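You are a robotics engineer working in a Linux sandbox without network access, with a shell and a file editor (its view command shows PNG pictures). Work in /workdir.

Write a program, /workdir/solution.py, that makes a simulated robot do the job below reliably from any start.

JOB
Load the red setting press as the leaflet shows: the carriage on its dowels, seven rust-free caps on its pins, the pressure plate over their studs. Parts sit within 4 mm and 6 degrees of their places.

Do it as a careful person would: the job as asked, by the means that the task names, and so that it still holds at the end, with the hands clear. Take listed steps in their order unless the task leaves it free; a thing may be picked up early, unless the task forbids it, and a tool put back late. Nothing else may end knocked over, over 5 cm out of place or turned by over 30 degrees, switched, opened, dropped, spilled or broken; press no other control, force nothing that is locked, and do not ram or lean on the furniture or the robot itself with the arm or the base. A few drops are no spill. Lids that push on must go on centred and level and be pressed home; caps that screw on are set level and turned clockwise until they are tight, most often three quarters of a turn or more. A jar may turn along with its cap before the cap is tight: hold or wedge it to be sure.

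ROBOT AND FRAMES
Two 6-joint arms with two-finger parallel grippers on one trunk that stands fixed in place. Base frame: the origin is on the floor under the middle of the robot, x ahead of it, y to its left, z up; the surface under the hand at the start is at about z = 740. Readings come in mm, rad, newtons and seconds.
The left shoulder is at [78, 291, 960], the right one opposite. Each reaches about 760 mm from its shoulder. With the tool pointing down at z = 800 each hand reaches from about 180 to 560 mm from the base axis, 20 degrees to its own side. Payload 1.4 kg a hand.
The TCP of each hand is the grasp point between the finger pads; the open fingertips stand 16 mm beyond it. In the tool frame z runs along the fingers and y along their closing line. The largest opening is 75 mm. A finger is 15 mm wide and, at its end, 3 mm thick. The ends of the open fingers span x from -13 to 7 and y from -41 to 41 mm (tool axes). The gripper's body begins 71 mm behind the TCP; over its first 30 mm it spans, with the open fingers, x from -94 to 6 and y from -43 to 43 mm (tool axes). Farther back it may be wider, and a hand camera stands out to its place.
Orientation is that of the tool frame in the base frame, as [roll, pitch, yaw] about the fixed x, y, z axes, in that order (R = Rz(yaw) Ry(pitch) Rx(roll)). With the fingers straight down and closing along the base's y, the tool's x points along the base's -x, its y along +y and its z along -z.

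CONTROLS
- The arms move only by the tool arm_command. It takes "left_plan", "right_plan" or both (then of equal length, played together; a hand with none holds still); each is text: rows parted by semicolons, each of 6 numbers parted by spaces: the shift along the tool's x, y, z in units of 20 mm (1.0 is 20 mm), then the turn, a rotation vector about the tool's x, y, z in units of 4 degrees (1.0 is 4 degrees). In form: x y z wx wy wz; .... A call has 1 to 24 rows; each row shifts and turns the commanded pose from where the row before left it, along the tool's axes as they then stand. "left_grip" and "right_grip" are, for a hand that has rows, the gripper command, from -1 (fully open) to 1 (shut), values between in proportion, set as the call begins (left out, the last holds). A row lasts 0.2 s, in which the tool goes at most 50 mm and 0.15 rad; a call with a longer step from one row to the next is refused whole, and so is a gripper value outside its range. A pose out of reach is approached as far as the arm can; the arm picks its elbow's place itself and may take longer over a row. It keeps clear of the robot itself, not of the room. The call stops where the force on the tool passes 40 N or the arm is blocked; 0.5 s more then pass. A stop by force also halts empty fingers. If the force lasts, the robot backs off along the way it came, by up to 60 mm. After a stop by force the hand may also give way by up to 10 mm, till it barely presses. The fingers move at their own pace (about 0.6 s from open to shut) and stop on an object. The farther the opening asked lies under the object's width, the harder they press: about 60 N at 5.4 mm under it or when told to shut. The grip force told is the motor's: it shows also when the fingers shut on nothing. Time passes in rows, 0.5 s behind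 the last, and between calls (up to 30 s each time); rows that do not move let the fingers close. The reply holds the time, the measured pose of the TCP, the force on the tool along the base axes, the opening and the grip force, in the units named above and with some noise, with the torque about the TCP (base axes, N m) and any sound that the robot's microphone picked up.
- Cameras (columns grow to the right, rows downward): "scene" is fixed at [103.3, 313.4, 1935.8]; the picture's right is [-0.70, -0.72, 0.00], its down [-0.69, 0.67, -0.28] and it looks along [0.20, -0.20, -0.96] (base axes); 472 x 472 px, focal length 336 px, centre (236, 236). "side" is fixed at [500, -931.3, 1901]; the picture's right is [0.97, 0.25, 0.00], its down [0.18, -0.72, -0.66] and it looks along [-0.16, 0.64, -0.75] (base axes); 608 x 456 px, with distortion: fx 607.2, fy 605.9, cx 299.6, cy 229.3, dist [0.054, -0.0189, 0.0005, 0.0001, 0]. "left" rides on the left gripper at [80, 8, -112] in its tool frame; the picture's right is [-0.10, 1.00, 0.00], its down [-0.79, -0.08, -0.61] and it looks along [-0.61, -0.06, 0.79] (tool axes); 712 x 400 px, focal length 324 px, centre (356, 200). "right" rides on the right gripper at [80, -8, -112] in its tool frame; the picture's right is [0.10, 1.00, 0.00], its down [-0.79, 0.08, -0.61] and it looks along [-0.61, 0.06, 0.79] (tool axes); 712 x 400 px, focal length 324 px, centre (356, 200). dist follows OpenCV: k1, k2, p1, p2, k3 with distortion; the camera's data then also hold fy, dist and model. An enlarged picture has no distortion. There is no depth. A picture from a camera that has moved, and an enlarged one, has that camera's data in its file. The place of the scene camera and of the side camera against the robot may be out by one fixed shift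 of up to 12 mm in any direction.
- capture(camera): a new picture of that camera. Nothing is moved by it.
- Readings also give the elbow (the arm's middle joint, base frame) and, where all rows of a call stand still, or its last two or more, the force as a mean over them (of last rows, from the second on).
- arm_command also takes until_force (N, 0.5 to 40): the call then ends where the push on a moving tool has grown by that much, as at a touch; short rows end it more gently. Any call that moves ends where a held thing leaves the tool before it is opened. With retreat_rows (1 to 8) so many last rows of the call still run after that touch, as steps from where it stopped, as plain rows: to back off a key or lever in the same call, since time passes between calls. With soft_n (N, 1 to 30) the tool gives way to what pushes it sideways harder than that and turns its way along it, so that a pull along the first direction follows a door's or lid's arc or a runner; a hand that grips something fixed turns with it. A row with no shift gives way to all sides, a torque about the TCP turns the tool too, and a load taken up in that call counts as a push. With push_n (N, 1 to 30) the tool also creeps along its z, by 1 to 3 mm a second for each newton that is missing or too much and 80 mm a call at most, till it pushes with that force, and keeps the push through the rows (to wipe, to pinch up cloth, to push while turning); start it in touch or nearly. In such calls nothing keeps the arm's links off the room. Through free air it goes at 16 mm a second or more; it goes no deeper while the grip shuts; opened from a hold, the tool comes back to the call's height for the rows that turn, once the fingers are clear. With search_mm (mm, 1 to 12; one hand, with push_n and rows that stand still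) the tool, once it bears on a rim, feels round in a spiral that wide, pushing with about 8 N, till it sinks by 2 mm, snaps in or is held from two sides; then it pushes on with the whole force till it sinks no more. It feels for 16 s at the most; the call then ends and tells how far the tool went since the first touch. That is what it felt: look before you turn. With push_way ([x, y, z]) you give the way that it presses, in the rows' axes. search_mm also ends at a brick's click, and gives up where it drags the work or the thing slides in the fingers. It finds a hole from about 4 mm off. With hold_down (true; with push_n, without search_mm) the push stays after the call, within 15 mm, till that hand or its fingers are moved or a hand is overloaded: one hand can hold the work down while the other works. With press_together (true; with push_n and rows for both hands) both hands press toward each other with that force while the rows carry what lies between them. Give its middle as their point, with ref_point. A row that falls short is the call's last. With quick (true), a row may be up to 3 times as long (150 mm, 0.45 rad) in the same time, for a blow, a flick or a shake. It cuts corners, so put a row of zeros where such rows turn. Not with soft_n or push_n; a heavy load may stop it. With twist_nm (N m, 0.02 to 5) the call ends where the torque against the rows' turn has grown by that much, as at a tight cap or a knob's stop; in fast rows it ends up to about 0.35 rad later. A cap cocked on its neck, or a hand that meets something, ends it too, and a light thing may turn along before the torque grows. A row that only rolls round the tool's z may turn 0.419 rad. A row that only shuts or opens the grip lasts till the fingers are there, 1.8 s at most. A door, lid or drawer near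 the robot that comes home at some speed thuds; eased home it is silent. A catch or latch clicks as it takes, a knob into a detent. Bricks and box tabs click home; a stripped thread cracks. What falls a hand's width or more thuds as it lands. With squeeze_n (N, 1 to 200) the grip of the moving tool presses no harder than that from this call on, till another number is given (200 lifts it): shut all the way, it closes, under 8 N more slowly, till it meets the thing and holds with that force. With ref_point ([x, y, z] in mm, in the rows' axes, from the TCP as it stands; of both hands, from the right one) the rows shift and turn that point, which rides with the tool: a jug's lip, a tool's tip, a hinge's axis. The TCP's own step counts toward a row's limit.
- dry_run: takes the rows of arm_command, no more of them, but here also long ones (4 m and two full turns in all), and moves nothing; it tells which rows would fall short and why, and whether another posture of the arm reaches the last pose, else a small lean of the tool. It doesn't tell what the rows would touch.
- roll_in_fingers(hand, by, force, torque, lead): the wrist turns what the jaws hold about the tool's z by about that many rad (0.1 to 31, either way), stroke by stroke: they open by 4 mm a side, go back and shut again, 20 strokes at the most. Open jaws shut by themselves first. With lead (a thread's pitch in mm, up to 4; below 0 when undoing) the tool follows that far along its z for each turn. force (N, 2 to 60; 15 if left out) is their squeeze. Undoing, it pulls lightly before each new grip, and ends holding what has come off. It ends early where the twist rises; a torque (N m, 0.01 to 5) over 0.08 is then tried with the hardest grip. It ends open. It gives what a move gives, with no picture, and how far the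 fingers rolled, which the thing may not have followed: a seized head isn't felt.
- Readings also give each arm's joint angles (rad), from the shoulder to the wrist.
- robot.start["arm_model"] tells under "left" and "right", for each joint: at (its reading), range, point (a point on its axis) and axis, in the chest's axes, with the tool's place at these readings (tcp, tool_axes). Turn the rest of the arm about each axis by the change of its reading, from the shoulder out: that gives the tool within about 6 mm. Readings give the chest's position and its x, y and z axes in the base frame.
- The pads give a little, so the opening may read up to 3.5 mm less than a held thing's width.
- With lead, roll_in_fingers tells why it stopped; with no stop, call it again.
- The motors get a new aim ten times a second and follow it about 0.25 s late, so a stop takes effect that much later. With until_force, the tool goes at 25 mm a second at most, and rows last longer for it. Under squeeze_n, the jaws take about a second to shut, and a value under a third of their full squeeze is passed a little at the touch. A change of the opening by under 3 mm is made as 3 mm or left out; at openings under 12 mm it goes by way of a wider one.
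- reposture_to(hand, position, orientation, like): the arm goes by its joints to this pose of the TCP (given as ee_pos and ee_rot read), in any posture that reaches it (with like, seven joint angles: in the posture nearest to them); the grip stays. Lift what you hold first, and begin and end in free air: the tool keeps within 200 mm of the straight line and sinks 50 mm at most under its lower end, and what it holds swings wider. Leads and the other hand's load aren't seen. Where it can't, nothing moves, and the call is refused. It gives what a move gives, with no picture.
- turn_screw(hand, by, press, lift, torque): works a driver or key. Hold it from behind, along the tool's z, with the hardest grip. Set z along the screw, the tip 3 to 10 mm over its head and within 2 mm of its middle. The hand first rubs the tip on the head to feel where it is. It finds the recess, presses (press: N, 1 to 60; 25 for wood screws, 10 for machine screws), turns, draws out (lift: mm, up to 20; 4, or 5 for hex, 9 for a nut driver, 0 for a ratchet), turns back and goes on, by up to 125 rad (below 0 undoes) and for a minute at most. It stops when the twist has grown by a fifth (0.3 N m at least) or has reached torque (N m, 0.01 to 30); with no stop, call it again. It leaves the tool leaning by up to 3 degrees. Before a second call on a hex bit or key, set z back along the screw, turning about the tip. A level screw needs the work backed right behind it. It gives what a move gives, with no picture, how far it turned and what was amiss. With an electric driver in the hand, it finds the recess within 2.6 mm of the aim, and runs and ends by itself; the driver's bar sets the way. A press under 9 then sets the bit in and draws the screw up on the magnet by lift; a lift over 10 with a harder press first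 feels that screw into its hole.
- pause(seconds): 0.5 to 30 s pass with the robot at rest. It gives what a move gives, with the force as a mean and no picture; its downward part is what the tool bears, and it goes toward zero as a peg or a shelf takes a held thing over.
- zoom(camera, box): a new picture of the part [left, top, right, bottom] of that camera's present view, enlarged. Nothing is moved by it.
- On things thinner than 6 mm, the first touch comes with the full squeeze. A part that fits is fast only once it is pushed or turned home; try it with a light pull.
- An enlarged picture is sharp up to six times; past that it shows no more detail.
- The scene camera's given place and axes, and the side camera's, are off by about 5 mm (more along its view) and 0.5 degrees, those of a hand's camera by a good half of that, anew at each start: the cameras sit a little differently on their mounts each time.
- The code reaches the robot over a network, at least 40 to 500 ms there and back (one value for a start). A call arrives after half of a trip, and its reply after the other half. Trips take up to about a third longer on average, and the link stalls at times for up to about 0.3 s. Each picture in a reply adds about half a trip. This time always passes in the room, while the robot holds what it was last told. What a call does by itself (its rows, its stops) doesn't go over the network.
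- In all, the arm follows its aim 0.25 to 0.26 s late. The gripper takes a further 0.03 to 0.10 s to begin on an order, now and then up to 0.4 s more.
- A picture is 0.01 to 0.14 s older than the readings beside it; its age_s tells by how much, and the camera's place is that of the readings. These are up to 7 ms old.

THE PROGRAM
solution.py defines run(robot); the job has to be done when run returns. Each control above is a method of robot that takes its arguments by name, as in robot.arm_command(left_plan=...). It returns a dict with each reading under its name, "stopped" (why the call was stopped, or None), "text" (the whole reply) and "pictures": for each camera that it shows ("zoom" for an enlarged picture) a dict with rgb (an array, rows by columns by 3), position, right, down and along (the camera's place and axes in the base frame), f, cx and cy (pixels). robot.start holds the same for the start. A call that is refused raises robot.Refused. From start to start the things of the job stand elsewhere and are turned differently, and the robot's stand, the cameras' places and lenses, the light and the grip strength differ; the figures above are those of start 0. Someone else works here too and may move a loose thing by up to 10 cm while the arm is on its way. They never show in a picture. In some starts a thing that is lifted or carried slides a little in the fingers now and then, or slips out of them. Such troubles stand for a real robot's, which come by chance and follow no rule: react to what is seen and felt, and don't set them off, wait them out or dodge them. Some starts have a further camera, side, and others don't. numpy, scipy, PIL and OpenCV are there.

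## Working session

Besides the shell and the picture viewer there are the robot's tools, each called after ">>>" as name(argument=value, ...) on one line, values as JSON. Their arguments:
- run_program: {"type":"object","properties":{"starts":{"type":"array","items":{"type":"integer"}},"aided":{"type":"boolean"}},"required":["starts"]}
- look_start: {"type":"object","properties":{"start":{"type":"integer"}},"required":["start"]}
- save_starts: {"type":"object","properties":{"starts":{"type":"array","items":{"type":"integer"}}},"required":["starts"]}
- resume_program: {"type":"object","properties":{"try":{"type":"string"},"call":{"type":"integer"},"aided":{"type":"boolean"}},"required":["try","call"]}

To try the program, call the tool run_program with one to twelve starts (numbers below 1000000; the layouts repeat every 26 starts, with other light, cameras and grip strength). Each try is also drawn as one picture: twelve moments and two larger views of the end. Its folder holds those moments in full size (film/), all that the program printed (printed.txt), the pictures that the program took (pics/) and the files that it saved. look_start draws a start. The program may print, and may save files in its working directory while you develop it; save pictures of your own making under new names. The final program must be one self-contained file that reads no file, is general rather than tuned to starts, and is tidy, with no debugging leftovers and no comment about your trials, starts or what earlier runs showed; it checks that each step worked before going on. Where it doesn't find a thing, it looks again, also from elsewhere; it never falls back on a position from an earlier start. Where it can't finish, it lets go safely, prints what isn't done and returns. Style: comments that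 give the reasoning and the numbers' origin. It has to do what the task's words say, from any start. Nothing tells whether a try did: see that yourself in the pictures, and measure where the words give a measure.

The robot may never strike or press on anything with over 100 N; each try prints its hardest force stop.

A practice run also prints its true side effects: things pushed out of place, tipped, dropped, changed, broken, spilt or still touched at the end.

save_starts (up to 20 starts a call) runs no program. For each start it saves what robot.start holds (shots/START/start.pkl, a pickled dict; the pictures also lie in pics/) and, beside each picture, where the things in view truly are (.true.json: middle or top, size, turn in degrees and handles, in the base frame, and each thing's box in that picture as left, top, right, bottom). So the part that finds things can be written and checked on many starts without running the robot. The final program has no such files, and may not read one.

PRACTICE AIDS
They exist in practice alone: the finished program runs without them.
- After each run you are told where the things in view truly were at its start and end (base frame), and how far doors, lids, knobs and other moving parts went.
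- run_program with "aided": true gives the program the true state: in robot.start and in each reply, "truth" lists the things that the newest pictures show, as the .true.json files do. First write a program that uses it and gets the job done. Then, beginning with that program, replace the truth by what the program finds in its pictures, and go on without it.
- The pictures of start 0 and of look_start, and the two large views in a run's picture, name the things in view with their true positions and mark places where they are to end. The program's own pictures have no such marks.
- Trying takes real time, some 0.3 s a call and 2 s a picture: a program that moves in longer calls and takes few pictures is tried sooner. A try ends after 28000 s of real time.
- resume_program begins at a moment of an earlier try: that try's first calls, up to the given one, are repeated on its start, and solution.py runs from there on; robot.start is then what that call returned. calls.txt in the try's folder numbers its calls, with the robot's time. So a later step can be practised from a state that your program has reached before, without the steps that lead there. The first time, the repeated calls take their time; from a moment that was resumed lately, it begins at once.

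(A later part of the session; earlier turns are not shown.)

```bash
cd /workdir && ls && wc -l src/*.py && cat dev/build.sh && cat src/a_geom.py src/b_shapes.py src/c_things.py
```

```text
dev
pics
runs
shots
show.py
solution.py
src
src_v1
src_v2
start0
  145 src/a_geom.py
  107 src/b_shapes.py
  124 src/c_things.py
  194 src/d_vision.py
   78 src/e_belief.py
  149 src/f_arm.py
  224 src/g_plan.py
  283 src/h_world.py
  496 src/i_job.py
 1800 total
#!/bin/bash
# usage: build.sh [extra dev files]
cd /workdir; cat src/[a-z]_*.py "$@" > solution.py; python3 -c "import ast;ast.parse(open('solution.py').read())" && wc -l solution.py
import collections
import contextlib
import functools
import itertools
import math

import cv2
import numpy as np
from scipy.spatial import ConvexHull
from scipy.spatial.distance import cdist
from scipy.spatial.transform import Rotation

# ======================================================================================
# Frames.  Lengths are in mm, angles in rad; a pose is a 4 x 4 matrix.
# ======================================================================================
DEG = math.pi / 180
UP = np.array([0.0, 0.0, 1.0])
HANDS = ("left", "right")


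def pose(p=(0, 0, 0), R=None):
    T = np.eye(4)
    T[:3, 3] = p
    if R is not None:
        T[:3, :3] = R
    return T


def inv(T):
    return pose(-T[:3, :3].T @ T[:3, 3], T[:3, :3].T)


def apply(T, P):
    return np.asarray(P, float) @ T[:3, :3].T + T[:3, 3]


def turn(v):
    return cv2.Rodrigues(np.asarray(v, float))[0]


def turn_vector(R):
    return Rotation.from_matrix(R).as_rotvec()


def rot_z(a):
    return turn([0.0, 0.0, a])


def flat(x, y, z, yaw=0.0):
    """Pose of a thing that stands upright."""
    return pose((x, y, z), rot_z(yaw))


def yaw_of(T):
    return math.atan2(T[1, 0], T[0, 0])


def lean_of(T):
    return math.acos(min(1.0, max(-1.0, T[2, 2])))


def wrap(a, period=2 * math.pi):
    return (a + period / 2) % period - period / 2


def unit(v):
    return v / np.maximum(np.linalg.norm(v, axis=-1, keepdims=True), 1e-9)


def nudge(T, d):
    """T shifted by d[:3] and turned by d[3:] about its own origin, both along the outer axes."""
    return pose(T[:3, 3] + d[:3], turn(d[3:]) @ T[:3, :3])


def offset(A, B):
    """The d for which nudge(A, d) is B."""
    return np.r_[B[:3, 3] - A[:3, 3], turn_vector(B[:3, :3] @ A[:3, :3].T)]


def shifted(T, v):
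    T = np.array(T)
    T[..., :3, 3] += v
    return T


def tool_axes(heading, tilt):
    """Fingers down with the camera at the back, then swung forward by tilt, toward heading.
    The closing line stays level, so an upright round thing can be held at any tilt."""
    return rot_z(heading) @ turn([0.0, -tilt, 0.0]) @ np.diag([-1.0, 1.0, -1.0])


# ======================================================================================
# Arm kinematics.  Link sizes and joint ranges are those of robot.start["arm_model"].
# Joints here: azimuth, shoulder, elbow, wrist pitch, wrist swing, roll (the last two 0 when straight).
# ======================================================================================
ARM_BASE = {"left": np.array([60.0, 300.0, 960.0]), "right": np.array([60.0, -300.0, 960.0])}
SHOULDER_OUT, UPPER_ARM, FOREARM, FOREARM_BEND = 20.0, 264.0, 252.3, 0.2398
WRIST_LINK, TCP_ALONG, TCP_ASIDE = 74.0, 166.2, 44.3
JOINT_LOW = np.array([-2.58, -1.536, 0.035, -1.536, -1.536, -2.059])
JOINT_HIGH = np.array([2.58, 2.059, 3.054, 1.536, 1.536, 2.059])


def forward(hand, q):
    """Tool pose, a point on each joint's axis, and those axes; q may be an array of postures."""
    q = np.moveaxis(q, -1, 0)[..., None]
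    out = np.cos(q[0]) * (1, 0, 0) + np.sin(q[0]) * (0, 1, 0)
    side = np.cos(q[0]) * (0, 1, 0) - np.sin(q[0]) * (1, 0, 0)
    way = lambda a: np.sin(a) * out + np.cos(a) * UP
    pitch = q[1] + q[2] + q[3]
    base = ARM_BASE[hand] + 0 * out
    shoulder = base + SHOULDER_OUT * out
    elbow = shoulder + UPPER_ARM * way(q[1])
    wrist = elbow + FOREARM * way(q[1] + q[2] - FOREARM_BEND)
    knuckle = wrist + WRIST_LINK * way(pitch)
    x0 = way(pitch + math.pi / 2)
    z = np.cos(q[4]) * way(pitch) + np.sin(q[4]) * side
    y0 = np.cos(q[4]) * side - np.sin(q[4]) * way(pitch)
    x = np.cos(q[5]) * x0 + np.sin(q[5]) * y0
    y = np.cos(q[5]) * y0 - np.sin(q[5]) * x0
    T = np.tile(np.eye(4), x.shape[:-1] + (1, 1))
    T[..., :3, :] = np.stack([x, y, z, knuckle + TCP_ALONG * z + TCP_ASIDE * x], -1)
    return (T, np.stack([base, shoulder, elbow, wrist, knuckle, knuckle], -2),
            np.stack([UP + 0 * out, side, side, side, -x0, z], -2))


def inverse(hand, T):
    """Joint angles (elbow up) for tool poses; where the links are too short, the elbow comes out straight."""
    x, _, z, tcp = np.moveaxis(np.asarray(T)[..., :3, :], -1, 0)
    k = tcp - TCP_ALONG * z - TCP_ASIDE * x - ARM_BASE[hand]
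    azimuth = np.arctan2(k[..., 1], k[..., 0])
    outward = lambda v: v[..., 0] * np.cos(azimuth) + v[..., 1] * np.sin(azimuth)
    sideways = lambda v: v[..., 1] * np.cos(azimuth) - v[..., 0] * np.sin(azimuth)
    swing = np.arcsin(np.clip(sideways(z), -1, 1))
    pitch = np.arctan2(outward(z), z[..., 2]) % (2 * math.pi)
    r = outward(k) - SHOULDER_OUT - WRIST_LINK * np.sin(pitch)
    h = k[..., 2] - WRIST_LINK * np.cos(pitch)
    c = np.clip((r * r + h * h - UPPER_ARM ** 2 - FOREARM ** 2) / (2 * UPPER_ARM * FOREARM), -1, 1)
    shoulder = np.arctan2(r, h) - np.arctan2(FOREARM * np.sqrt(1 - c * c), UPPER_ARM + FOREARM * c)
    elbow = np.arccos(c) + FOREARM_BEND
    roll = np.arctan2(
        np.cos(swing) * sideways(x) - np.sin(swing) * (np.sin(pitch) * outward(x) + np.cos(pitch) * x[..., 2]),
        np.cos(pitch) * outward(x) - np.sin(pitch) * x[..., 2])
    return np.stack([azimuth, shoulder, elbow, pitch - shoulder - elbow, swing, roll], -1)




# ======================================================================================
# Shapes.  A shape has edges (to be matched with pictures) and convex solids (which hide
# edges and which the arm must keep clear of), all in its own frame.
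# ======================================================================================
class Solid:
    """The convex hull of some points, kept as half spaces."""

    def __init__(self, points):
        self.points = points = np.asarray(points, float)
        planes = ConvexHull(points).equations
        planes = planes[np.unique(np.round(planes, 3) + 0.0, axis=0, return_index=True)[1]]
        self.n, self.d = planes[:, :3], planes[:, 3]
        self.low, self.high = points.min(0), points.max(0)
        self.middle = (self.low + self.high) / 2
        self.radius = np.linalg.norm(points - self.middle, axis=1).max()

    def distance(self, P):
        """Signed distance; round corners it comes out a little short, which is the safe side."""
        return (P @ self.n.T + self.d).max(-1)

    def hides(self, eye, P, grow):
        """Which points P lie behind the solid (made larger by grow) as seen from eye."""
        ray = P - eye
        t = np.clip(ray @ (self.middle - eye) / (ray * ray).sum(1), 0, 1)
        near = np.linalg.norm(eye + t[:, None] * ray - self.middle, axis=1) < self.radius + 2 * abs(grow)
        hidden = np.zeros(len(P), bool)
        if near.any():
            rate = ray[near] @ self.n.T
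            rate[np.abs(rate) < 1e-9] = 1e-9
            cut = -(self.n @ eye + self.d - grow) / rate
            enter = np.where(rate < 0, cut, 0.0).max(1)
            leave = np.where(rate > 0, cut, 1.0).min(1)
            hidden[near] = enter < leave
        return hidden


def box_points(x, y, z):
    return [(a, b, c) for a in x for b in y for c in z]


def ring_points(centre, profile, n=12):
    a = np.arange(n) * 2 * math.pi / n
    return np.vstack([np.c_[centre[0] + r * np.cos(a), centre[1] + r * np.sin(a), np.full(n, z)] for r, z in profile])


def hexagon(radius):
    return [(radius * math.cos(a), radius * math.sin(a)) for a in (30 + 60 * np.arange(6)) * DEG]


class Shape:
    def __init__(self, spacing):
        self.spacing = spacing
        self.points, self.steps = np.zeros((0, 3)), np.zeros((0, 3))
        self.cones, self.bends, self.solids = [], [], []

    def line(self, *corners):
        for a, b in zip(np.array(corners, float), np.array(corners[1:], float)):
            n = max(1, round(np.linalg.norm(b - a) / self.spacing))
            self._add(a + np.outer(np.arange(n) + 0.5, b - a) / n, np.tile((b - a) / n, (n, 1)))

    def circle(self, centre, r, z):
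        self._add(*self._ring(centre, r, z))

    def lathe(self, centre, profile, rims=()):
        """A convex turned body; profile is (radius, height) from below, rims are its sharp rings."""
        self.cones += [(*centre, *a, *b) for a, b in zip(profile, profile[1:])]
        self.solids.append(Solid(ring_points(centre, profile)))
        for i in rims:
            self.circle(centre, *profile[i])
        for i in set(range(1, len(profile) - 1)) - set(rims):
            points, steps = self._ring(centre, *profile[i])
            out = np.cross(unit(steps), UP)
            faces = [out * (b[1] - a[1]) - UP * (b[0] - a[0]) for a, b in (profile[i - 1:i + 1], profile[i:i + 2])]
            self.bends.append((points, steps, *faces))

    def block(self, points):
        self.solids.append(Solid(points))

    def _ring(self, centre, r, z):
        n = max(12, round(2 * math.pi * r / self.spacing))
        a = np.arange(n) * 2 * math.pi / n
        return ring_points(centre, [(r, z)], n), np.c_[-np.sin(a), np.cos(a), 0 * a] * 2 * math.pi * r / n

    def _add(self, points, steps):
        self.points, self.steps = np.vstack([self.points, points]), np.vstack([self.steps, steps])

    def edges(self, eye):
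        """Edge samples and their steps: the sharp edges, and the turned bodies' outlines seen from eye."""
        points, steps = [self.points], [self.steps]
        for x, y, r0, z0, r1, z1 in self.cones:
            graze = (r0 + (r1 - r0) / (z1 - z0) * (eye[2] - z0)) / max(math.hypot(eye[0] - x, eye[1] - y), 1e-6)
            if abs(graze) >= 1:
                continue
            n = max(1, round(math.hypot(r1 - r0, z1 - z0) / self.spacing))
            for sign in (-1, 1):
                a = math.atan2(eye[1] - y, eye[0] - x) + sign * math.acos(graze)
                start = np.array([x + r0 * math.cos(a), y + r0 * math.sin(a), z0])
                step = np.array([(r1 - r0) * math.cos(a), (r1 - r0) * math.sin(a), z1 - z0]) / n
                points.append(start + np.outer(np.arange(n) + 0.5, step))
                steps.append(np.tile(step, (n, 1)))
        for ring, step, below, above in self.bends:
            outline = ((eye - ring) * below).sum(1) * ((eye - ring) * above).sum(1) < 0
            points.append(ring[outline])
            steps.append(step[outline])
        return np.vstack(points), np.vstack(steps)


# ======================================================================================
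# The things.  Their sizes are measured in the hand cameras' pictures.  Each frame has its
# origin in the middle of the thing's underside; the press's lies on the table under the centre
# pin's place, with x toward its rear and y toward its left.
# ======================================================================================
TABLE = 740.0
BED, DOWEL_TOP, COLLAR, PIN_TOP = 34.0, 52.0, 13.0, 59.0
CAP_RADIUS, CAP_MIDDLE, CAP_SHOULDER, CAP_TOP, STUD_RADIUS = 18.5, 33.0, 62.7, 77.6, 7.5
TRAY_HALF, TRAY_FLOOR = (131.0, 68.0), 6.0
PINS = [(0.0, 0.0)] + hexagon(50.0)


def press_shape():
    s = Shape(4.0)
    front, head, rear, inner, outer, base = -105.6, 141.7, 273.0, 139.5, 151.4, 22.0
    for x, y, z in (((-80, 88), (-88, 88), (base, BED)),                  # bed
                    ((head, rear), (-outer, outer), (251, 276)),          # head
                    ((177, 228), (-25, 25), (276, 390))):                 # cylinder
        s.line(*[(x[i], y[j], z[1]) for i, j in ((0, 0), (1, 0), (1, 1), (0, 1), (0, 0))])
        s.block(box_points(x, y, z))
    s.block(box_points((front, rear), (-outer, outer), (0, base)))
    s.block(box_points((rear - 12, rear), (-outer, outer), (0, 251)))
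    s.block(ring_points((200, 0), [(56, 160), (56, 251)]))                # ram
    s.block(box_points((185, 220), (-150, -25), (276, 380)))              # room for the hose
    s.line((front, -outer, 0), (front, outer, 0))
    s.line((front, -inner, base), (front, inner, base))
    for k in (-1, 1):
        s.lathe((52, 66 * k), [(3, BED), (3, DOWEL_TOP)], [1])
        s.circle((-68.3, 76.8 * k), 4, BED)                               # screw heads
        s.circle((-90.4, 116.1 * k), 5, base + 0.5)
        s.circle((113, 116.1 * k), 5, base + 0.5)
        s.block([(x, y * k, z) for y in (inner, outer)                    # side wall
                 for x, z in ((front, 0), (front, 85), (head, 251), (rear, 251), (rear, 0))])
        for y in (inner, outer):
            s.line((front, y * k, base), (front, y * k, 85), (head, y * k, 251))
        s.line((front, inner * k, 85), (front, outer * k, 85))
        s.line((front, outer * k, 0), (rear, outer * k, 0), (rear, outer * k, 276))
        s.line((front, inner * k, base), (rear - 12, inner * k, base))
        s.line(*[(x, 128.4 * k, z) for x, z in ((218.6, 61.3), (-56, 61.3), (-56, 71.8), (218.6, 71.8))])
        s.block(box_points((-56, 218.6), (129 * k, inner * k), (61.3, 71.8)))     # lamp strip
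        s.line(*[(x, y * k, 29) for x, y in ((240, 52.1), (94, 52.1), (94, 64.3), (240, 64.3))])   # rail
        s.block(ring_points((205, 82 * k), [(9, base), (9, 251)], 6))     # post
    return s


def carriage_shape():
    s = Shape(2.5)
    rim = [(68, -78), (68, 78), (-12, 78), (-68, 40), (-68, -40), (-12, -78)]
    s.line(*[(*c, 5) for c in rim + rim[:1]])
    s.block([(*c, z) for c in rim for z in (0, 5)])
    for k in (-1, 1):
        s.circle((52, 66 * k), 5, 5)
    for c in PINS:
        s.lathe(c, [(17.8, 5), (17.8, COLLAR)], [0, 1])
        s.lathe(c, [(13.7, COLLAR), (13.7, 37.7), (5.4, PIN_TOP)], [1, 2])
    return s


def plate_shape():
    s = Shape(2.5)
    s.lathe((0, 0), [(68, 0), (68, 6.5)], [1])
    for c in PINS[1:]:
        s.circle(c, 9.6, 6.5)
    s.lathe((0, 0), [(14.8, 7), (14.8, 34), (14, 36)], [0])
    return s


def cap_shape():
    s = Shape(2.0)
    s.lathe((0, 0), [(CAP_RADIUS, 0), (CAP_RADIUS, 52), (15.7, 58.6), (10.3, CAP_SHOULDER)], [0])
    s.lathe((0, 0), [(STUD_RADIUS, CAP_SHOULDER), (STUD_RADIUS, CAP_TOP)], [0, 1])
    return s


def tray_shape():
    s = Shape(4.0)
    x, y = TRAY_HALF
    for z in (0, 30):
        s.line((-x, -y, z), (x, -y, z), (x, y, z), (-x, y, z), (-x, -y, z))
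    s.block(box_points((-x, x), (-y, y), (0, 30)))
    return s


def bench_shape():
    """What stands round the press, in the press's frame; it is only kept clear of."""
    s = Shape(4.0)
    s.block(box_points((-228, 468), (-548, 652), (-40, 0)))               # table top
    s.block(box_points((468, 600), (-1000, 1000), (-40, 900)))            # wall
    s.block([(x, y, z) for y in (190, 625) for x, z in ((200, 0), (330, 320), (468, 320), (468, 0))])   # leaflet
    s.block(box_points((265, 445), (-385, -255), (0, 25)))                # calculator
    s.block(box_points((355, 445), (-525, -435), (0, 260)))               # radio
    s.block(box_points((-228, 468), (-1000, -585), (-40, 80)))            # the next bench with its crate
    return s


def trunk_shape():
    """The board that carries the arms and the mast behind it, in the base frame."""
    s = Shape(4.0)
    s.block(box_points((-100, 141), (-448, 448), (800, 870)))
    s.block(box_points((-80, 10), (-40, 40), (870, 2000)))
    return s


# A finger's cross sections in the tool frame: z, least x, thickness.  Its straight edge is at x = 6.
FINGER = np.array([(16, -7.5, 3), (-11, -32, 7.6), (-45, -70, 22), (-64, -94, 28)])


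@functools.cache
def gripper_shape(gap):
    s = Shape(2.5)
    for k in (-1, 1):
        y = lambda t: k * (gap / 2 + t)
        s.line((-53.7, y(2.6), -36), (-7.5, y(0.1), 15.6), (5.9, y(0), 15.6), (5.9, y(2.9), 15.6),
               (5.9, y(7.65), -11), (5.9, y(21.9), -45))
        for pair in zip(FINGER, FINGER[1:]):
            s.block([p for z, x, t in pair for p in box_points((x, 6), (y(0), y(t)), (z,))])
    s.block(box_points((-94, 6), (-80, 80), (-100, -64)))
    return s


SHAPES = {"press": press_shape(), "carriage": carriage_shape(), "plate": plate_shape(), "cap": cap_shape(),
          "tray": tray_shape(), "bench": bench_shape(), "trunk": trunk_shape()}
```

```bash
cd /workdir && cat src/d_vision.py src/e_belief.py
```

```text
# ======================================================================================
# Vision: a shape's edges are laid onto the edges of a picture.
# ======================================================================================
def camera_pose(data):
    axes = np.array([data["right"], data["down"], data["along"]], float).T
    return pose(data["position"], Rotation.from_matrix(axes).as_matrix())


class Picture:
    def __init__(self, data, camera):
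        self.camera, self.rgb = camera, np.ascontiguousarray(data["rgb"][..., :3])
        self.f, self.centre = data["f"], np.array([data["cx"], data["cy"]])
        if np.any(data.get("dist", 0)):
            lens = lambda fy: np.array([[self.f, 0, data["cx"] - 0.5], [0, fy, data["cy"] - 0.5], [0, 0, 1]])
            self.rgb = cv2.undistort(self.rgb, lens(data.get("fy", self.f)), np.array(data["dist"], float),
                                     None, lens(self.f))
        self.size = np.array(self.rgb.shape[1::-1])
        self.image = cv2.GaussianBlur(self.rgb.astype(np.float32), (0, 0), 0.7)
        # Most of a picture is plain, so its median slope is its grain; an edge has to stand out from that.
        self.faint = 1.2 + 2.0 * float(np.median(np.sqrt((self.slope(1, 0) ** 2).mean(2))))
        self._maps = {}

    def slope(self, *way):
        return cv2.Sobel(self.image, -1, *way) / 8

    def pixels(self, Q):
        return self.centre + self.f * Q[..., :2] / np.maximum(Q[..., 2:], 1.0)

    def shows(self, Q, border=3):
        u = self.pixels(Q)
        return (Q[..., 2] > 20) & (u > border).all(-1) & (u < self.size - border).all(-1)

    def edge_strength(self, u, normals, blur):
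        """How much edge with these normals lies near the pixels u (last but one axis: the samples)."""
        if not self._maps:
            x, y = self.slope(1, 0), self.slope(0, 1)
            g = np.array([((x * math.cos(a) + y * math.sin(a)) ** 2).mean(2) for a in np.arange(8) * math.pi / 8])
            g = 255 * g / (g + 2 * self.faint ** 2)
            self._maps[0] = np.maximum(g - np.roll(g, 4, 0), 0).astype(np.uint8)     # texture, strong both ways, cancels
        if blur not in self._maps:
            self._maps[blur] = np.array([np.pad(cv2.GaussianBlur(m, (0, 0), blur), 1) for m in self._maps[0]])
        way = np.round(np.arctan2(normals[:, 1], normals[:, 0]) * 8 / math.pi).astype(int) % 8
        v = np.clip(u + 1, 0, self.size + 1).astype(np.int32)
        return self._maps[blur][way, v[..., 1], v[..., 0]]

    def crossings(self, u, normals, reach):
        """Offsets and strengths (0 to 1) of the edges that cross each normal within reach pixels."""
        along = np.arange(-reach - 1, reach + 1.01, 0.5)
        profile = 0
        for aside in range(-2, 3):
            at = u[:, None] - 0.5 + along[:, None] * normals[:, None] + aside * normals[:, None, ::-1] * (1, -1)
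            profile = profile + cv2.remap(self.image, at.astype(np.float32), None, cv2.INTER_LINEAR,
                                          borderMode=cv2.BORDER_REPLICATE) / 5
        slope = np.sqrt(((profile[:, 2:] - profile[:, :-2]) ** 2).mean(2))
        a, b, c = slope[:, :-2], slope[:, 1:-1], slope[:, 2:]
        peak = (b > a) & (b >= c)
        return (along[2:-2] + peak * 0.25 * (a - c) / np.minimum(a - 2 * b + c, -1e-6),
                peak * b ** 2 / (b ** 2 + self.faint ** 2))


def unhidden(Q, blockers):
    """Which points of the camera's frame no blocker (shape, pose in that frame, growth) hides."""
    free = np.ones(len(Q), bool)
    for shape, X, grow in blockers:
        back = inv(X)
        local = apply(back, Q)
        for solid in shape.solids:
            i = np.flatnonzero(free)
            free[i[solid.hides(back[:3, 3], local[i], grow)]] = False
    return free


class Outline:
    """The edge samples that a picture should show of a shape at the pose X in the camera's frame."""

    def __init__(self, picture, shape, X, blockers=(), border=3):
        self.picture = picture
        points, steps = shape.edges(inv(X)[:3, 3])
        Q = apply(X, points)
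        keep = unhidden(Q, [(shape, X, -0.5)])
        whole = keep.sum()
        keep &= picture.shows(Q, border)
        keep[keep] = unhidden(Q[keep], blockers)
        self.points, self.steps, self.share = points[keep], steps[keep], keep.sum() / max(whole, 1)
        self.put(X)

    def put(self, X):
        """Pixels, normals, weights (one for 4 pixels of edge) and the pixels' rates for a nudge of X."""
        self.X, Q, half = X, apply(X, self.points), self.steps @ X[:3, :3].T / 2
        self.u = self.picture.pixels(Q)
        run = self.picture.pixels(Q + half) - self.picture.pixels(Q - half)
        self.normals = unit(run)[:, ::-1] * (-1, 1)
        self.weights = np.minimum(1.0, np.linalg.norm(run, axis=1) / 4)
        depth = np.maximum(Q[:, 2, None, None], 1.0)
        shift = (np.eye(2, 3) - Q[:, :2, None] * UP / depth) * self.picture.f / depth
        self.rates = np.concatenate([shift, np.cross((Q - X[:3, 3])[:, None], shift)], 2)

    def guesses(self, spread):
        """The few best poses on a grid over 3 sigma of spread, and the grid's step in pixels."""
        root = np.linalg.cholesky(spread)
        moves = self.rates @ root
        size, ways = np.linalg.eigh(np.einsum("nij,nik->jk", moves, moves) / len(moves))
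        size, step = np.sqrt(np.maximum(size, 1e-9)), 2.0
        while np.prod(2 * np.round(3 * size / step) + 1) > 12000:
            step += 1.0
        axes = [np.arange(-n, n + 1) * step / s for n, s in zip(np.round(3 * size / step), size)]
        grid = np.stack(np.meshgrid(*axes), -1).reshape(-1, 6)
        grid = grid[np.linalg.norm(grid, axis=1) < 3.6]
        some = slice(None, None, 1 + len(moves) // 250)
        merit = np.concatenate([
            self.picture.edge_strength(self.u[some] + np.tensordot(part, moves[some] @ ways, (1, 2)),
                                       self.normals[some], 0.6 * step) @ self.weights[some]
            for part in np.array_split(grid, 1 + len(grid) // 1000)])
        merit *= 1 - 0.01 * (grid ** 2).sum(1)
        found = []
        while len(found) < 4 and merit.max() > 0.6 * (found[0][0] if found else 0):
            best = grid[merit.argmax()]
            found.append((merit.max(), nudge(self.X, root @ ways @ best)))
            merit[np.linalg.norm((grid - best) * size, axis=1) < 2.1 * step] = 0
        return [X for _, X in found] or [self.X], step

    def settle(self, prior, spread, widths):
        """Pulls the samples onto the picture's edges, with a catch range (pixels) that narrows."""
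        stiffness = np.linalg.inv(spread)
        for width in widths:
            at, strength = self.picture.crossings(self.u, self.normals, int(3 * width) + 1)
            J, d, back = np.einsum("ni,nij->nj", self.normals, self.rates), np.zeros(6), offset(prior, self.X)
            for _ in range(4):
                near = strength * np.exp(-0.5 * ((at - (J @ d)[:, None]) / width) ** 2)
                total = near.sum(1) + 1e-9
                miss = (near * at).sum(1) / total
                pull = J.T * (self.weights * total / (total + 0.15) / width ** 2)
                d = np.linalg.solve(pull @ J + stiffness, pull @ miss - stiffness @ back)
            self.put(nudge(self.X, d))
        # score: the share of the outline that lies on an edge; info and rest: what the picture alone says.
        self.score = float(near.max(1) @ self.weights / self.weights.sum())
        self.info = pull @ J + np.diag([1e-5] * 3 + [1e-1] * 3)
        self.rest = np.linalg.solve(self.info, pull @ (miss - J @ d))
        return self


def fit(picture, shape, X, spread, blockers):
    """The best Outline near the pose X, which is known to the covariance spread; None if too little shows."""
    first = Outline(picture, shape, X, blockers)
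    if first.weights.sum() < 15:
        return None
    guesses, step = first.guesses(spread)
    best = None
    for guess in guesses:
        first.put(guess)
        first.settle(X, spread, [w for w in (7, 5, 3.5, 2.5, 1.7) if w <= step])
        again = Outline(picture, shape, first.X, blockers)
        if again.weights.sum() >= 15:
            again.settle(X, spread, (1.3, 1.0, 1.0))
            d = offset(X, again.X)
            again.surprise = float(d @ np.linalg.solve(spread, d))
            again.merit = again.score - 0.005 * again.surprise
            if best is None or again.merit > best.merit:
                best = again
    return best


def scan(picture, shape, places, step, stances, count):
    """Merits and poses of the likeliest ways for a shape to rest on places (step mm apart) in these stances."""
    view = inv(picture.camera.world())
    places = places[picture.shows(apply(view, places), 0)]
    if not len(places):
        return []
    distance = np.linalg.norm(apply(view, places), axis=1).mean()
    blur = max(2.0, round(0.5 * step * picture.f / distance))
    merit, best = np.zeros(len(places)), np.zeros(len(places), int)
    # Within a tile of a tenth of the distance the outline keeps its form.
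    tiles = np.unique(np.round(places / (0.1 * distance)), axis=0, return_inverse=True)[1].ravel()
    for tile in range(tiles.max() + 1):
        i = np.flatnonzero(tiles == tile)
        middle = places[i].mean(0)
        for k, stance in enumerate(stances):
            o = Outline(picture, shape, view @ shifted(stance, middle), border=-1e4)
            some = slice(None, None, 1 + len(o.u) // 120)
            if len(o.u) < 10:
                continue
            Q = apply(o.X, o.points[some]) + ((places[i] - middle) @ view[:3, :3].T)[:, None]
            m = picture.edge_strength(picture.pixels(Q), o.normals[some], blur) @ o.weights[some]
            m /= o.weights[some].sum()
            best[i] = np.where(m > merit[i], k, best[i])
            merit[i] = np.maximum(m, merit[i])
    found = []
    while len(found) < count and merit.max() > 0:
        i = merit.argmax()
        found.append((merit[i], shifted(stances[best[i]], places[i])))
        merit[np.linalg.norm(places - places[i], axis=1) < 22] = 0
    return found


# ======================================================================================
# Belief: one Kalman filter over the arms' errors, the cameras' places and the things' poses.
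# Only relative poses are ever seen, so they have to share one covariance.
# ======================================================================================
def skew(p):
    return np.cross(np.eye(3), p)


class Belief:
    def __init__(self):
        self.P, self.parts = np.zeros((0, 0)), []

    def add(self, part, sigma):
        part.index = len(self.P) + np.arange(len(sigma))
        self.P = np.pad(self.P, (0, len(sigma)))
        self.parts.append(part)
        self.forget(part.index, sigma)

    def forget(self, index, sigma, keep=0.0):
        self.P[index] *= keep
        self.P[:, index] *= keep
        self.P[index, index] += (1 - keep ** 2) * np.square(sigma)

    def seen_from(self, camera, frame):
        """A frame's pose in a camera's frame, and its rates for the state."""
        C, T = camera.world(), frame.world()
        J = frame.twists() - camera.twists()
        return inv(C) @ T, np.vstack([C[:3, :3].T @ (J[:3] - skew(T[:3, 3]) @ J[3:]), C[:3, :3].T @ J[3:]])

    def predict(self, camera, frame):
        X, H = self.seen_from(camera, frame)
        return X, H @ self.P @ H.T + np.diag(np.square([0.3] * 3 + [0.002] * 3))

    def measure(self, camera, frame, outline):
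        # Neighbouring samples share their errors, and the shapes are only good to 0.2 mm and 0.1 degree.
        noise = 3 * np.linalg.inv(outline.info) + np.diag(np.square([0.2] * 3 + [0.1 * DEG] * 3))
        done = np.zeros(len(self.P))
        for _ in range(3):
            X, H = self.seen_from(camera, frame)
            gain = self.P @ H.T @ np.linalg.inv(H @ self.P @ H.T + noise)
            change = gain @ (offset(X, outline.X) + outline.rest + H @ done)
            for part in self.parts:
                part.shift((change - done)[part.index])
            done = change
        self.P = self.P - gain @ H @ self.P
        self.P = (self.P + self.P.T) / 2


class Frame:
    """An uncertain pose: in the base frame, or in the tool frame of the arm that it rides on."""

    def __init__(self, belief, T, sigma, arm=None):
        self.belief, self.T, self.arm = belief, T, arm
        belief.add(self, sigma)

    def put(self, T, sigma, arm=None):
        self.T, self.arm = T, arm
        self.belief.forget(self.index, sigma)

    def shift(self, d):
        self.T = nudge(self.T, d)

    def world(self):
        return self.arm.tool() @ self.T if self.arm else self.T

    def twists(self):
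        """The frame's motion (shift at the base's origin, turn) for each number of the state."""
        J = self.arm.twists() if self.arm else np.zeros((6, len(self.belief.P)))
        R = self.arm.tool()[:3, :3] if self.arm else np.eye(3)
        J[:, self.index] = np.block([[R, skew(self.world()[:3, 3]) @ R], [0 * R, R]])
        return J


def sigma(shift, height, lean, yaw):
    """Standard deviations of a pose, from mm and degrees."""
    return np.array([shift, shift, height, lean * DEG, lean * DEG, yaw * DEG])
```

```bash
cd /workdir && cat src/f_arm.py src/g_plan.py
```

```text
# ======================================================================================
# An arm.  Its readings are out by a few degrees in each joint; the belief holds that error as a
# lasting part and a small part (play, sag) that is forgotten as the arm moves.
# ======================================================================================
JOINT_ERROR = np.array([1.3, 1.3, 1.3, 3.0, 3.0, 3.5]) * DEG
PLAY = np.r_[np.array([0.15, 0.2, 0.2, 0.3, 0.3, 0.3]) * DEG, 0.6, 0.6, 0.6]
OPEN = 75.0


class Trouble(Exception):
    """A step did not go as planned; the job looks again and tries anew."""


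class Arm:
    def __init__(self, robot, hand, belief):
        self.robot, self.hand, self.belief = robot, hand, belief
        self.error, self.q = np.zeros(15), None
        self.load = self.holds = None        # what it carries, and by which part
        belief.add(self, np.r_[JOINT_ERROR, PLAY])
        self.note(robot.start)
        self.aim = self.read()        # the commanded pose, which the rows move on
        self.mount = inv(self.read()) @ camera_pose(robot.start["pictures"][hand])
        self.camera = Frame(belief, self.mount, sigma(3, 3, 0.3, 0.3), self)
        self.fingers = Frame(belief, np.eye(4), sigma(0.2, 0.2, 0.1, 0.1), self)

    def note(self, reply):
        self.gap, self.force = reply[self.hand + "_finger_gap"], np.array(reply[self.hand + "_force"])
        self.reads(pose(reply[self.hand + "_ee_pos"],
                        Rotation.from_euler("xyz", reply[self.hand + "_ee_rot"]).as_matrix()))

    def reads(self, T):
        q = inverse(self.hand, T)
        if self.q is not None:
            self.loosen(math.exp(-np.linalg.norm(q - self.q) / 0.7))
        self.q = q

    def loosen(self, keep):
        self.belief.forget(self.index[6:], PLAY, keep)
        self.error[6:] *= keep

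    def shift(self, d):
        self.error = self.error + d

    def read(self):
        return forward(self.hand, self.q)[0]

    def joints(self):
        return self.q + self.error[:6] + self.error[6:12]

    def tool(self):
        """Where the tool truly is, as far as is known."""
        return shifted(forward(self.hand, self.joints())[0], self.error[12:])

    def twists(self):
        _, points, axes = forward(self.hand, self.joints())
        J = np.zeros((6, len(self.belief.P)))
        J[:, self.index] = np.hstack([np.hstack([np.cross(points, axes), axes]).T] * 2 + [np.eye(6, 3)])
        return J

    def readings_for(self, T):
        """The joint readings at which the tool truly is at T."""
        return inverse(self.hand, shifted(T, -self.error[12:])) - self.error[:6] - self.error[6:12]

    def command(self, rows, **options):
        """Plays rows (shift and turn along the tool's axes); returns why it was stopped, if it was."""
        plan = "; ".join(" ".join(f"{v:.4f}" for v in np.r_[row[:3] / 20, row[3:] / (4 * DEG)]) for row in rows)
        try:
            reply = self.robot.arm_command(**{self.hand + "_plan": plan}, **options)
        except self.robot.Refused as refusal:
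            raise Trouble(f"a move was refused ({refusal})") from refusal
        self.note(reply)
        stopped = reply["stopped"] or ("out of reach" if "out of reach" in reply["text"] else None)
        for row in rows:
            self.aim = self.aim @ pose(row[:3], turn(row[3:]))
        if stopped or "push_n" in options:
            self.aim = self.read()
        return stopped

    def follow(self, path, pace=30.0, **options):
        """Goes through the true poses of path at pace mm a row; returns why it was stopped, if it was."""
        goals = list(forward(self.hand, self.readings_for(path))[0])
        while goals:
            # Rows reckoned from the reading keep the command's lead, which makes up for sag.  A large lead means
            # that a joint is held, though, and would throw the hand off its path once that is free; it is dropped.
            lead = offset(self.read(), self.aim)
            at, rows = self.read() if np.linalg.norm(lead * (1, 1, 1, 250, 250, 250)) < 12 else self.aim, []
            while goals and len(rows) < 22:
                d = offset(at, goals[0])
                n = math.ceil(max(np.linalg.norm(d[:3]) / pace, np.linalg.norm(d[3:]) / 0.13, 0.5))
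                rows.append((d.reshape(2, 3) @ at[:3, :3]).ravel() / n)
                at = nudge(at, d / n)
                if n == 1:
                    goals.pop(0)
            stopped = self.command(rows + [np.zeros(6)] * (0 if goals else 2), **options)
            if stopped:
                return stopped
        return None

    def go(self, T, within=1.0, pace=15.0, **options):
        """Goes straight to T, to within so many mm sideways and about twice that in height.  Each move
        comes to rest some 0.6 mm off by chance, so small misses are only half made up for."""
        for _ in range(10):
            d = offset(self.tool(), T)
            miss = max(np.linalg.norm(d[:2]), abs(d[2]) / 1.8, np.linalg.norm(d[3:]) / (0.7 * DEG))
            if miss < within:
                return None
            stopped = self.follow([nudge(self.tool(), d * (1.0 if miss > 2.0 else 0.6))], pace, **options)
            if stopped:
                return stopped
        return "it does not get there" if miss > within + 2 else None

    def wait(self, **options):
        return self.command([np.zeros(6)] * 5, **options)

    def open(self, gap):
        self.wait(**{self.hand + "_grip": 1 - gap / (OPEN / 2)})

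    def picture(self):
        data = self.robot.capture(camera=self.hand)["pictures"][self.hand]
        self.reads(camera_pose(data) @ inv(self.mount))
        return Picture(data, self.camera)


def hand_balls(gap):
    """The gripper as balls (x, y, z, radius) in the tool frame; points where it has to get into gaps."""
    balls = []
    for z in (16, 11, 5, -2, -11, -20, -30, -41, -52, -64):
        x0, t = (np.interp(-z, -FINGER[:, 0], FINGER[:, i]) for i in (1, 2))
        xs = np.linspace(x0, 6, 2 + int((6 - x0) / (7 if z > -25 else 16)))
        balls += [(x, k * (gap / 2 + y), z, 0) for x in xs for y in (0, t) for k in (-1, 1)]
    balls += [(x, y, -77, 14) for x in np.linspace(-82, -6, 5) for y in (-31, -10, 10, 31)]            # body
    balls += [(x, y, z, 1) for x in np.linspace(-94, 6, 6) for y in (-43, 43) for z in (-64, -90)]
    balls += [(-44, 0, z, 32) for z in (-105, -125, -145)]                                             # housing
    return np.array(balls + [(87, 0, -118, 25), (50, 0, -118, 14), (20, 0, -118, 14)])                 # camera


def link_balls(points, axes):
    """Forearm, wrist and their motors as balls, about 5 mm fatter than they are, for an array of postures."""
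    _, _, elbow, wrist, knuckle, _ = np.moveaxis(points, 1, 0)
    centres = [elbow + s * (wrist - elbow) for s in np.linspace(0, 1, 7)]
    centres += [(wrist + knuckle) / 2] + [knuckle + s * axes[:, 4] for s in (0, 22, 44)]
    return np.dstack([np.stack(centres, 1), np.tile([55] + [48] * 6 + [46, 39, 39, 39], (len(points), 1))])


def thing_balls(shape):
    points = np.vstack([solid.points for solid in shape.solids] + [shape.points[::4]])
    return np.c_[points, np.zeros(len(points))]


# ======================================================================================
# Planning: how much room a pose has, free ways between poses, and holds.
# ======================================================================================
AMPLE, TIGHT = 30.0, 1.0        # more clearance than the one makes no difference, less than the other will not do
LOOSE_TOP = TRAY_FLOOR + CAP_TOP
LIFT = 100.0                    # takes a thing's underside over all loose things


class Room:
    """Obstacles, given as (shape, pose)."""

    def __init__(self, obstacles):
        self.groups = []
        for shape, T in obstacles:
            boxes = [apply(T, solid.points) for solid in shape.solids]
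            self.groups.append((inv(T), shape.solids, np.min([b.min(0) for b in boxes], 0),
                                np.max([b.max(0) for b in boxes], 0)))

    def clearance(self, balls):
        """The least distance from the obstacles for each set of balls (sets x balls x 4)."""
        return self.each(balls[..., :3].reshape(-1, 3), balls[..., 3].ravel()).reshape(balls.shape[:2]).min(1)

    def each(self, P, r=0.0):
        least, r = np.full(len(P), AMPLE), r + np.zeros(len(P))
        close = lambda Q, reach, low, high: np.flatnonzero(
            (np.abs(Q - (low + high) / 2) < (high - low) / 2 + reach[:, None] + AMPLE).all(1))
        for back, solids, low, high in self.groups:
            i = close(P, r, low, high)
            local, reach = apply(back, P[i]), r[i]
            for solid in solids if len(i) else ():
                j = close(local, reach, solid.low, solid.high)
                least[i[j]] = np.minimum(least[i[j]], solid.distance(local[j]) - reach[j])
        return least


def placed(poses, balls):
    poses = np.asarray(poses)
    P = balls[:, :3] @ poses[:, :3, :3].transpose(0, 2, 1) + poses[:, None, :3, 3]
    return np.concatenate([P, np.broadcast_to(balls[:, 3:], (*P.shape[:2], 1))], 2)


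def slack(arm, T):
    """How far (rad) the joints are from their stops, and from a straight or a tightly folded elbow.  The range
    binds the readings; the stops themselves bind the true angles, which are known to 3 degrees."""
    read, true = arm.readings_for(T), inverse(arm.hand, T)
    low, high = np.minimum(read, true - 3 * DEG), np.maximum(read, true + 3 * DEG)
    return np.minimum(np.minimum(low - JOINT_LOW, JOINT_HIGH - high).min(-1),
                      np.minimum(read[..., 2] - FOREARM_BEND - 0.2, 2.65 - read[..., 2]))


def clearance(arm, room, poses, balls):
    """For each tool pose, the room that the arm has with these balls on its tool."""
    hand, (_, points, axes) = placed(poses, balls), forward(arm.hand, inverse(arm.hand, poses))
    # The robot keeps its hand 40 mm off the middle line of the upper arm.
    off, along = hand[..., :3] - points[:, 1:2], unit(points[:, 2:3] - points[:, 1:2])
    off -= np.clip((off * along).sum(2, keepdims=True), 0, UPPER_ARM) * along
    own = (np.linalg.norm(off, axis=2) - hand[..., 3]).min(1) - 45
    return np.minimum(own, room.clearance(np.concatenate([hand, link_balls(points, axes)], 1)))


def polar(arm, T):
    v = T[:3, 3] - ARM_BASE[arm.hand]
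    azimuth = math.atan2(v[1], v[0])
    return np.array([azimuth, math.hypot(v[0], v[1]), T[2, 3]]), rot_z(-azimuth) @ T[:3, :3]


def from_polar(arm, c, R):
    x, y, _ = ARM_BASE[arm.hand]
    return pose((x + c[1] * math.cos(c[0]), y + c[1] * math.sin(c[0]), c[2]), rot_z(c[0]) @ R)


def sweep(arm, A, B):
    """Poses from A to B, 25 mm or 0.1 rad apart, on an arc about the arm's base."""
    (a, Ra), (b, Rb) = polar(arm, A), polar(arm, B)
    swing, spin = abs(b[0] - a[0]), turn_vector(Rb @ Ra.T)
    length = math.hypot(swing * max(a[1], b[1]), *(b - a)[1:])
    n = math.ceil(max(length / 25, (np.linalg.norm(spin) + swing) / 0.1, 0.5))
    return [from_polar(arm, a + s * (b - a), turn(s * spin) @ Ra) for s in np.arange(1, n + 1) / n]


def find_way(arm, room, balls, A, B, margin=14.0):
    """Poses from A to B that keep the margin (less near an end that has less itself), or None.
    Two trees grow from the ends toward random poses till they meet; then corners are cut."""
    ends = np.array([A[:3, 3], B[:3, 3]])
    tight = clearance(arm, room, [A, B], balls) - 1.5
    stiff = min(0.03, slack(arm, A) - 0.02, slack(arm, B) - 0.02)

    def leg(start, end):
        """The free part of the sweep, and whether that is all of it."""
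        poses = sweep(arm, start, end)
        away = np.linalg.norm(np.array(poses)[:, None, :3, 3] - ends, axis=2)
        free = clearance(arm, room, poses, balls) >= np.minimum(margin, (tight + 0.1 * away).min(1))
        n = np.argmin(np.r_[free & (slack(arm, poses) >= stiff), False])
        return poses[:n], n == len(poses)

    def grow(tree, T):
        """A tree is a list of ways from its root; the one that ends nearest to T is carried on toward it."""
        way = min(tree, key=lambda w: np.linalg.norm(offset(w[-1], T) * (1, 1, 1, 150, 150, 150)))
        poses, whole = leg(way[-1], T)
        tree += [way + poses[:n] for n in {len(poses) // 2, len(poses)} if n]
        return way + poses, whole

    (a, Ra), (b, Rb) = polar(arm, A), polar(arm, B)
    random, trees, T = np.random.default_rng(0), ([[A]], [[B]]), B
    for n in range(600):
        out, _ = grow(trees[n % 2], T)
        back, met = grow(trees[1 - n % 2], out[-1])
        if met:
            way = (out + back[-2::-1])[::1 - 2 * (n % 2)]
            for _ in range(min(25, 5 * n)):
                i, j = sorted(random.integers(len(way), size=2))
                poses, whole = leg(way[i], way[j])
                if whole and len(poses) < j - i:
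                    way[i + 1:j + 1] = poses
            return way[1:]
        s = random.choice([0, 1, random.random()])
        R = Ra if random.random() > s else Rb
        R = rot_z(random.random() * math.atan2(R[0, 1], R[1, 1]) + random.normal(0, 0.15)) @ R
        if not arm.load and random.random() < 0.4:
            R = R @ turn([0, random.uniform(-0.6, 0.6), 0])
        T = from_polar(arm, a + s * (b - a) + random.random() * random.uniform((-0.4, -260, -40), (0.4, 100, 220)), R)
    return None


PINCH = np.array([-1.0, 0.0, 10.0])       # a line through this point crosses the fingertip fully at any tilt
HEADINGS = np.arange(36) * 10 * DEG
SYMMETRY = {"cap": 36, "plate": 6, "carriage": 1}       # how many of the headings' turns leave a thing the same


def crowding(room):
    """A cost for having only so many mm of room: 1 at 8 mm, 8 at 2 mm, too much under TIGHT."""
    return np.where(room < TIGHT, np.inf, np.exp((8 - np.maximum(room, 0)) / 2.9))


def pose_costs(arm, room, poses, balls, lift, leeway=0.0):
    """What each tool pose costs, from which the hand is to go straight up by lift, or which it comes down to."""
    ease = np.minimum(slack(arm, poses), slack(arm, shifted(poses, lift * UP))) + 0.03 * leeway
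    least = np.where(ease > 0.01, AMPLE, 0.0)
    for rise in np.linspace(0, lift, 3):
        i = np.flatnonzero(least >= TIGHT)
        if len(i):
            least[i] = np.minimum(least[i], clearance(arm, room, shifted(poses[i], rise * UP), balls) + leeway)
    tilt = np.arctan2(-poses[:, 2, 0], -poses[:, 2, 2])        # a moderate forward tilt shows the camera the most
    return crowding(least) + 3 * np.exp(-np.maximum(ease, 0) / 0.15) + ((tilt - 20 * DEG) / (35 * DEG)) ** 2


def end_hold(floor, R):
    """A hold on an upright round part, with the fingertips down to the height floor."""
    lowest = min((R @ (np.array([x, 0, FINGER[0, 0]]) - PINCH))[2] for x in (6, FINGER[0, 1]))
    return pose((floor - lowest) * UP - R @ PINCH, R)


def side_hold(depth, R):
    """A hold across a cap's middle, with the fingertips depth beyond its axis."""
    return pose(CAP_MIDDLE * UP - R @ (PINCH[0], 0, FINGER[0, 0] - depth), R)


class Holds:
    """All the holds on one round part of a thing: tool poses in its frame, as an array by depth, tilt and heading."""

    def __init__(self, kind, width, opening, make, depths, tilts=range(-45, 91, 5)):
        self.kind, self.width, self.opening = kind, width, opening
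        self.size = (len(depths), len(tilts), len(HEADINGS))
        self.poses = np.array([make(d, tool_axes(h, t * DEG)) for d in depths for t in tilts for h in HEADINGS])
        self.balls = hand_balls(self.opening)
        # The thing itself counts only where it is not to be gripped: the carriage's outer pins.
        pins = Shape(1)
        pins.solids = [s for s in SHAPES[kind].solids if np.linalg.norm(s.middle[:2]) > 30]
        own = crowding(Room([(pins, np.eye(4))] if pins.solids else []).clearance(placed(self.poses, self.balls)))
        self.cost = own.reshape(self.size) + 1.5 * np.arange(len(depths))[:, None, None]      # deepest is firmest

    def gripped(self, gap):
        """The pads give by up to 3.5 mm, and the stud has a groove."""
        return -5.5 < gap - self.width < 2.5

    def at(self, arm, room, T, lift=LIFT):
        return pose_costs(arm, room, T @ self.poses, self.balls, lift).reshape(self.size)

    def any_turn(self, cost):
        """The costs at a place where the thing may be set down in any of its equal turns."""
        n = SYMMETRY[self.kind]
        return np.min([np.roll(cost, k * 36 // n, -1) for k in range(n)], 0)


# A cap is held by its stud, the carriage by its centre pin, the plate by its knob; a fallen cap also by its side.
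HOLDS = {"cap": Holds("cap", 2 * STUD_RADIUS, 24.0, end_hold, [CAP_SHOULDER + 1.5]),
         "carriage": Holds("carriage", 27.4, 39.0, end_hold, [17.0, 25.0]),
         "plate": Holds("plate", 29.6, 44.0, end_hold, [15.0, 24.0])}
SIDE_HOLDS = Holds("cap", 2 * CAP_RADIUS, 47.0, side_hold, [11.0, 6.0],
                   [*range(-140, -39, 10), *range(40, 141, 10)])
HOOK = hand_balls(0)[hand_balls(0)[:, 2] < -10]       # the shut gripper, less the tips that go into a hole


def best_hook(arm, room, plate):
    """The roomiest tool pose with the lowest corner of the shut fingertips in a hole of the plate, and its room.
    That corner goes to 1.5 mm over the table, which leaves 5 mm of the hole's wall to pull on."""
    poses, tip = [], np.array(box_points((FINGER[0, 1], 6), (-3, 3), (16,)))
    azimuth, holes = polar(arm, plate)[0][0], apply(plate, np.c_[PINS[1:], np.full(6, 1.5)])
    for swing, tilt, roll in itertools.product(range(-60, 61, 5), range(20, 56, 2), range(-30, 31, 10)):
        R = tool_axes(azimuth + swing * DEG, tilt * DEG) @ rot_z(roll * DEG)
        corner = min(tip @ R.T, key=lambda p: p[2])
        poses += [T for T in (pose(hole - corner, R) for hole in holes) if slack(arm, T) > 0.05]
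    free = [c for i in range(0, len(poses), 500) for c in clearance(arm, room, poses[i:i + 500], HOOK)]
    return max(zip(free, poses), key=lambda option: option[0], default=(-np.inf, None))


def slides(arm, room, plate, hook):
    """Straight pulls from a hook that keep arm and plate clear: the tool's last pose, and the plate's."""
    for way in ring_points((0, 0), [(1, 0)], 24):
        middle = plate[:3, 3]
        for length in range(10, 181, 10):
            T = shifted(hook, length * way)
            tip = np.r_[apply(T, (0, 0, 16))[:2], middle[2]]
            if (tip - middle) @ way < 15:
                break                                    # that would be a push, which goes astray
            middle = tip + 50 * unit(middle - tip)       # the plate trails behind its hole
            rim = ring_points(middle, [(68 + 6, middle[2] + 10)])
            if (slack(arm, T) < 0.03 or clearance(arm, room, [T], HOOK)[0] < 0 or room.each(rim).min() < 0
                    or room.each(rim - 20 * UP).max() > 0):
                break
            if length % 30 == 0:
                yield T, pose(middle, plate[:3, :3])
```

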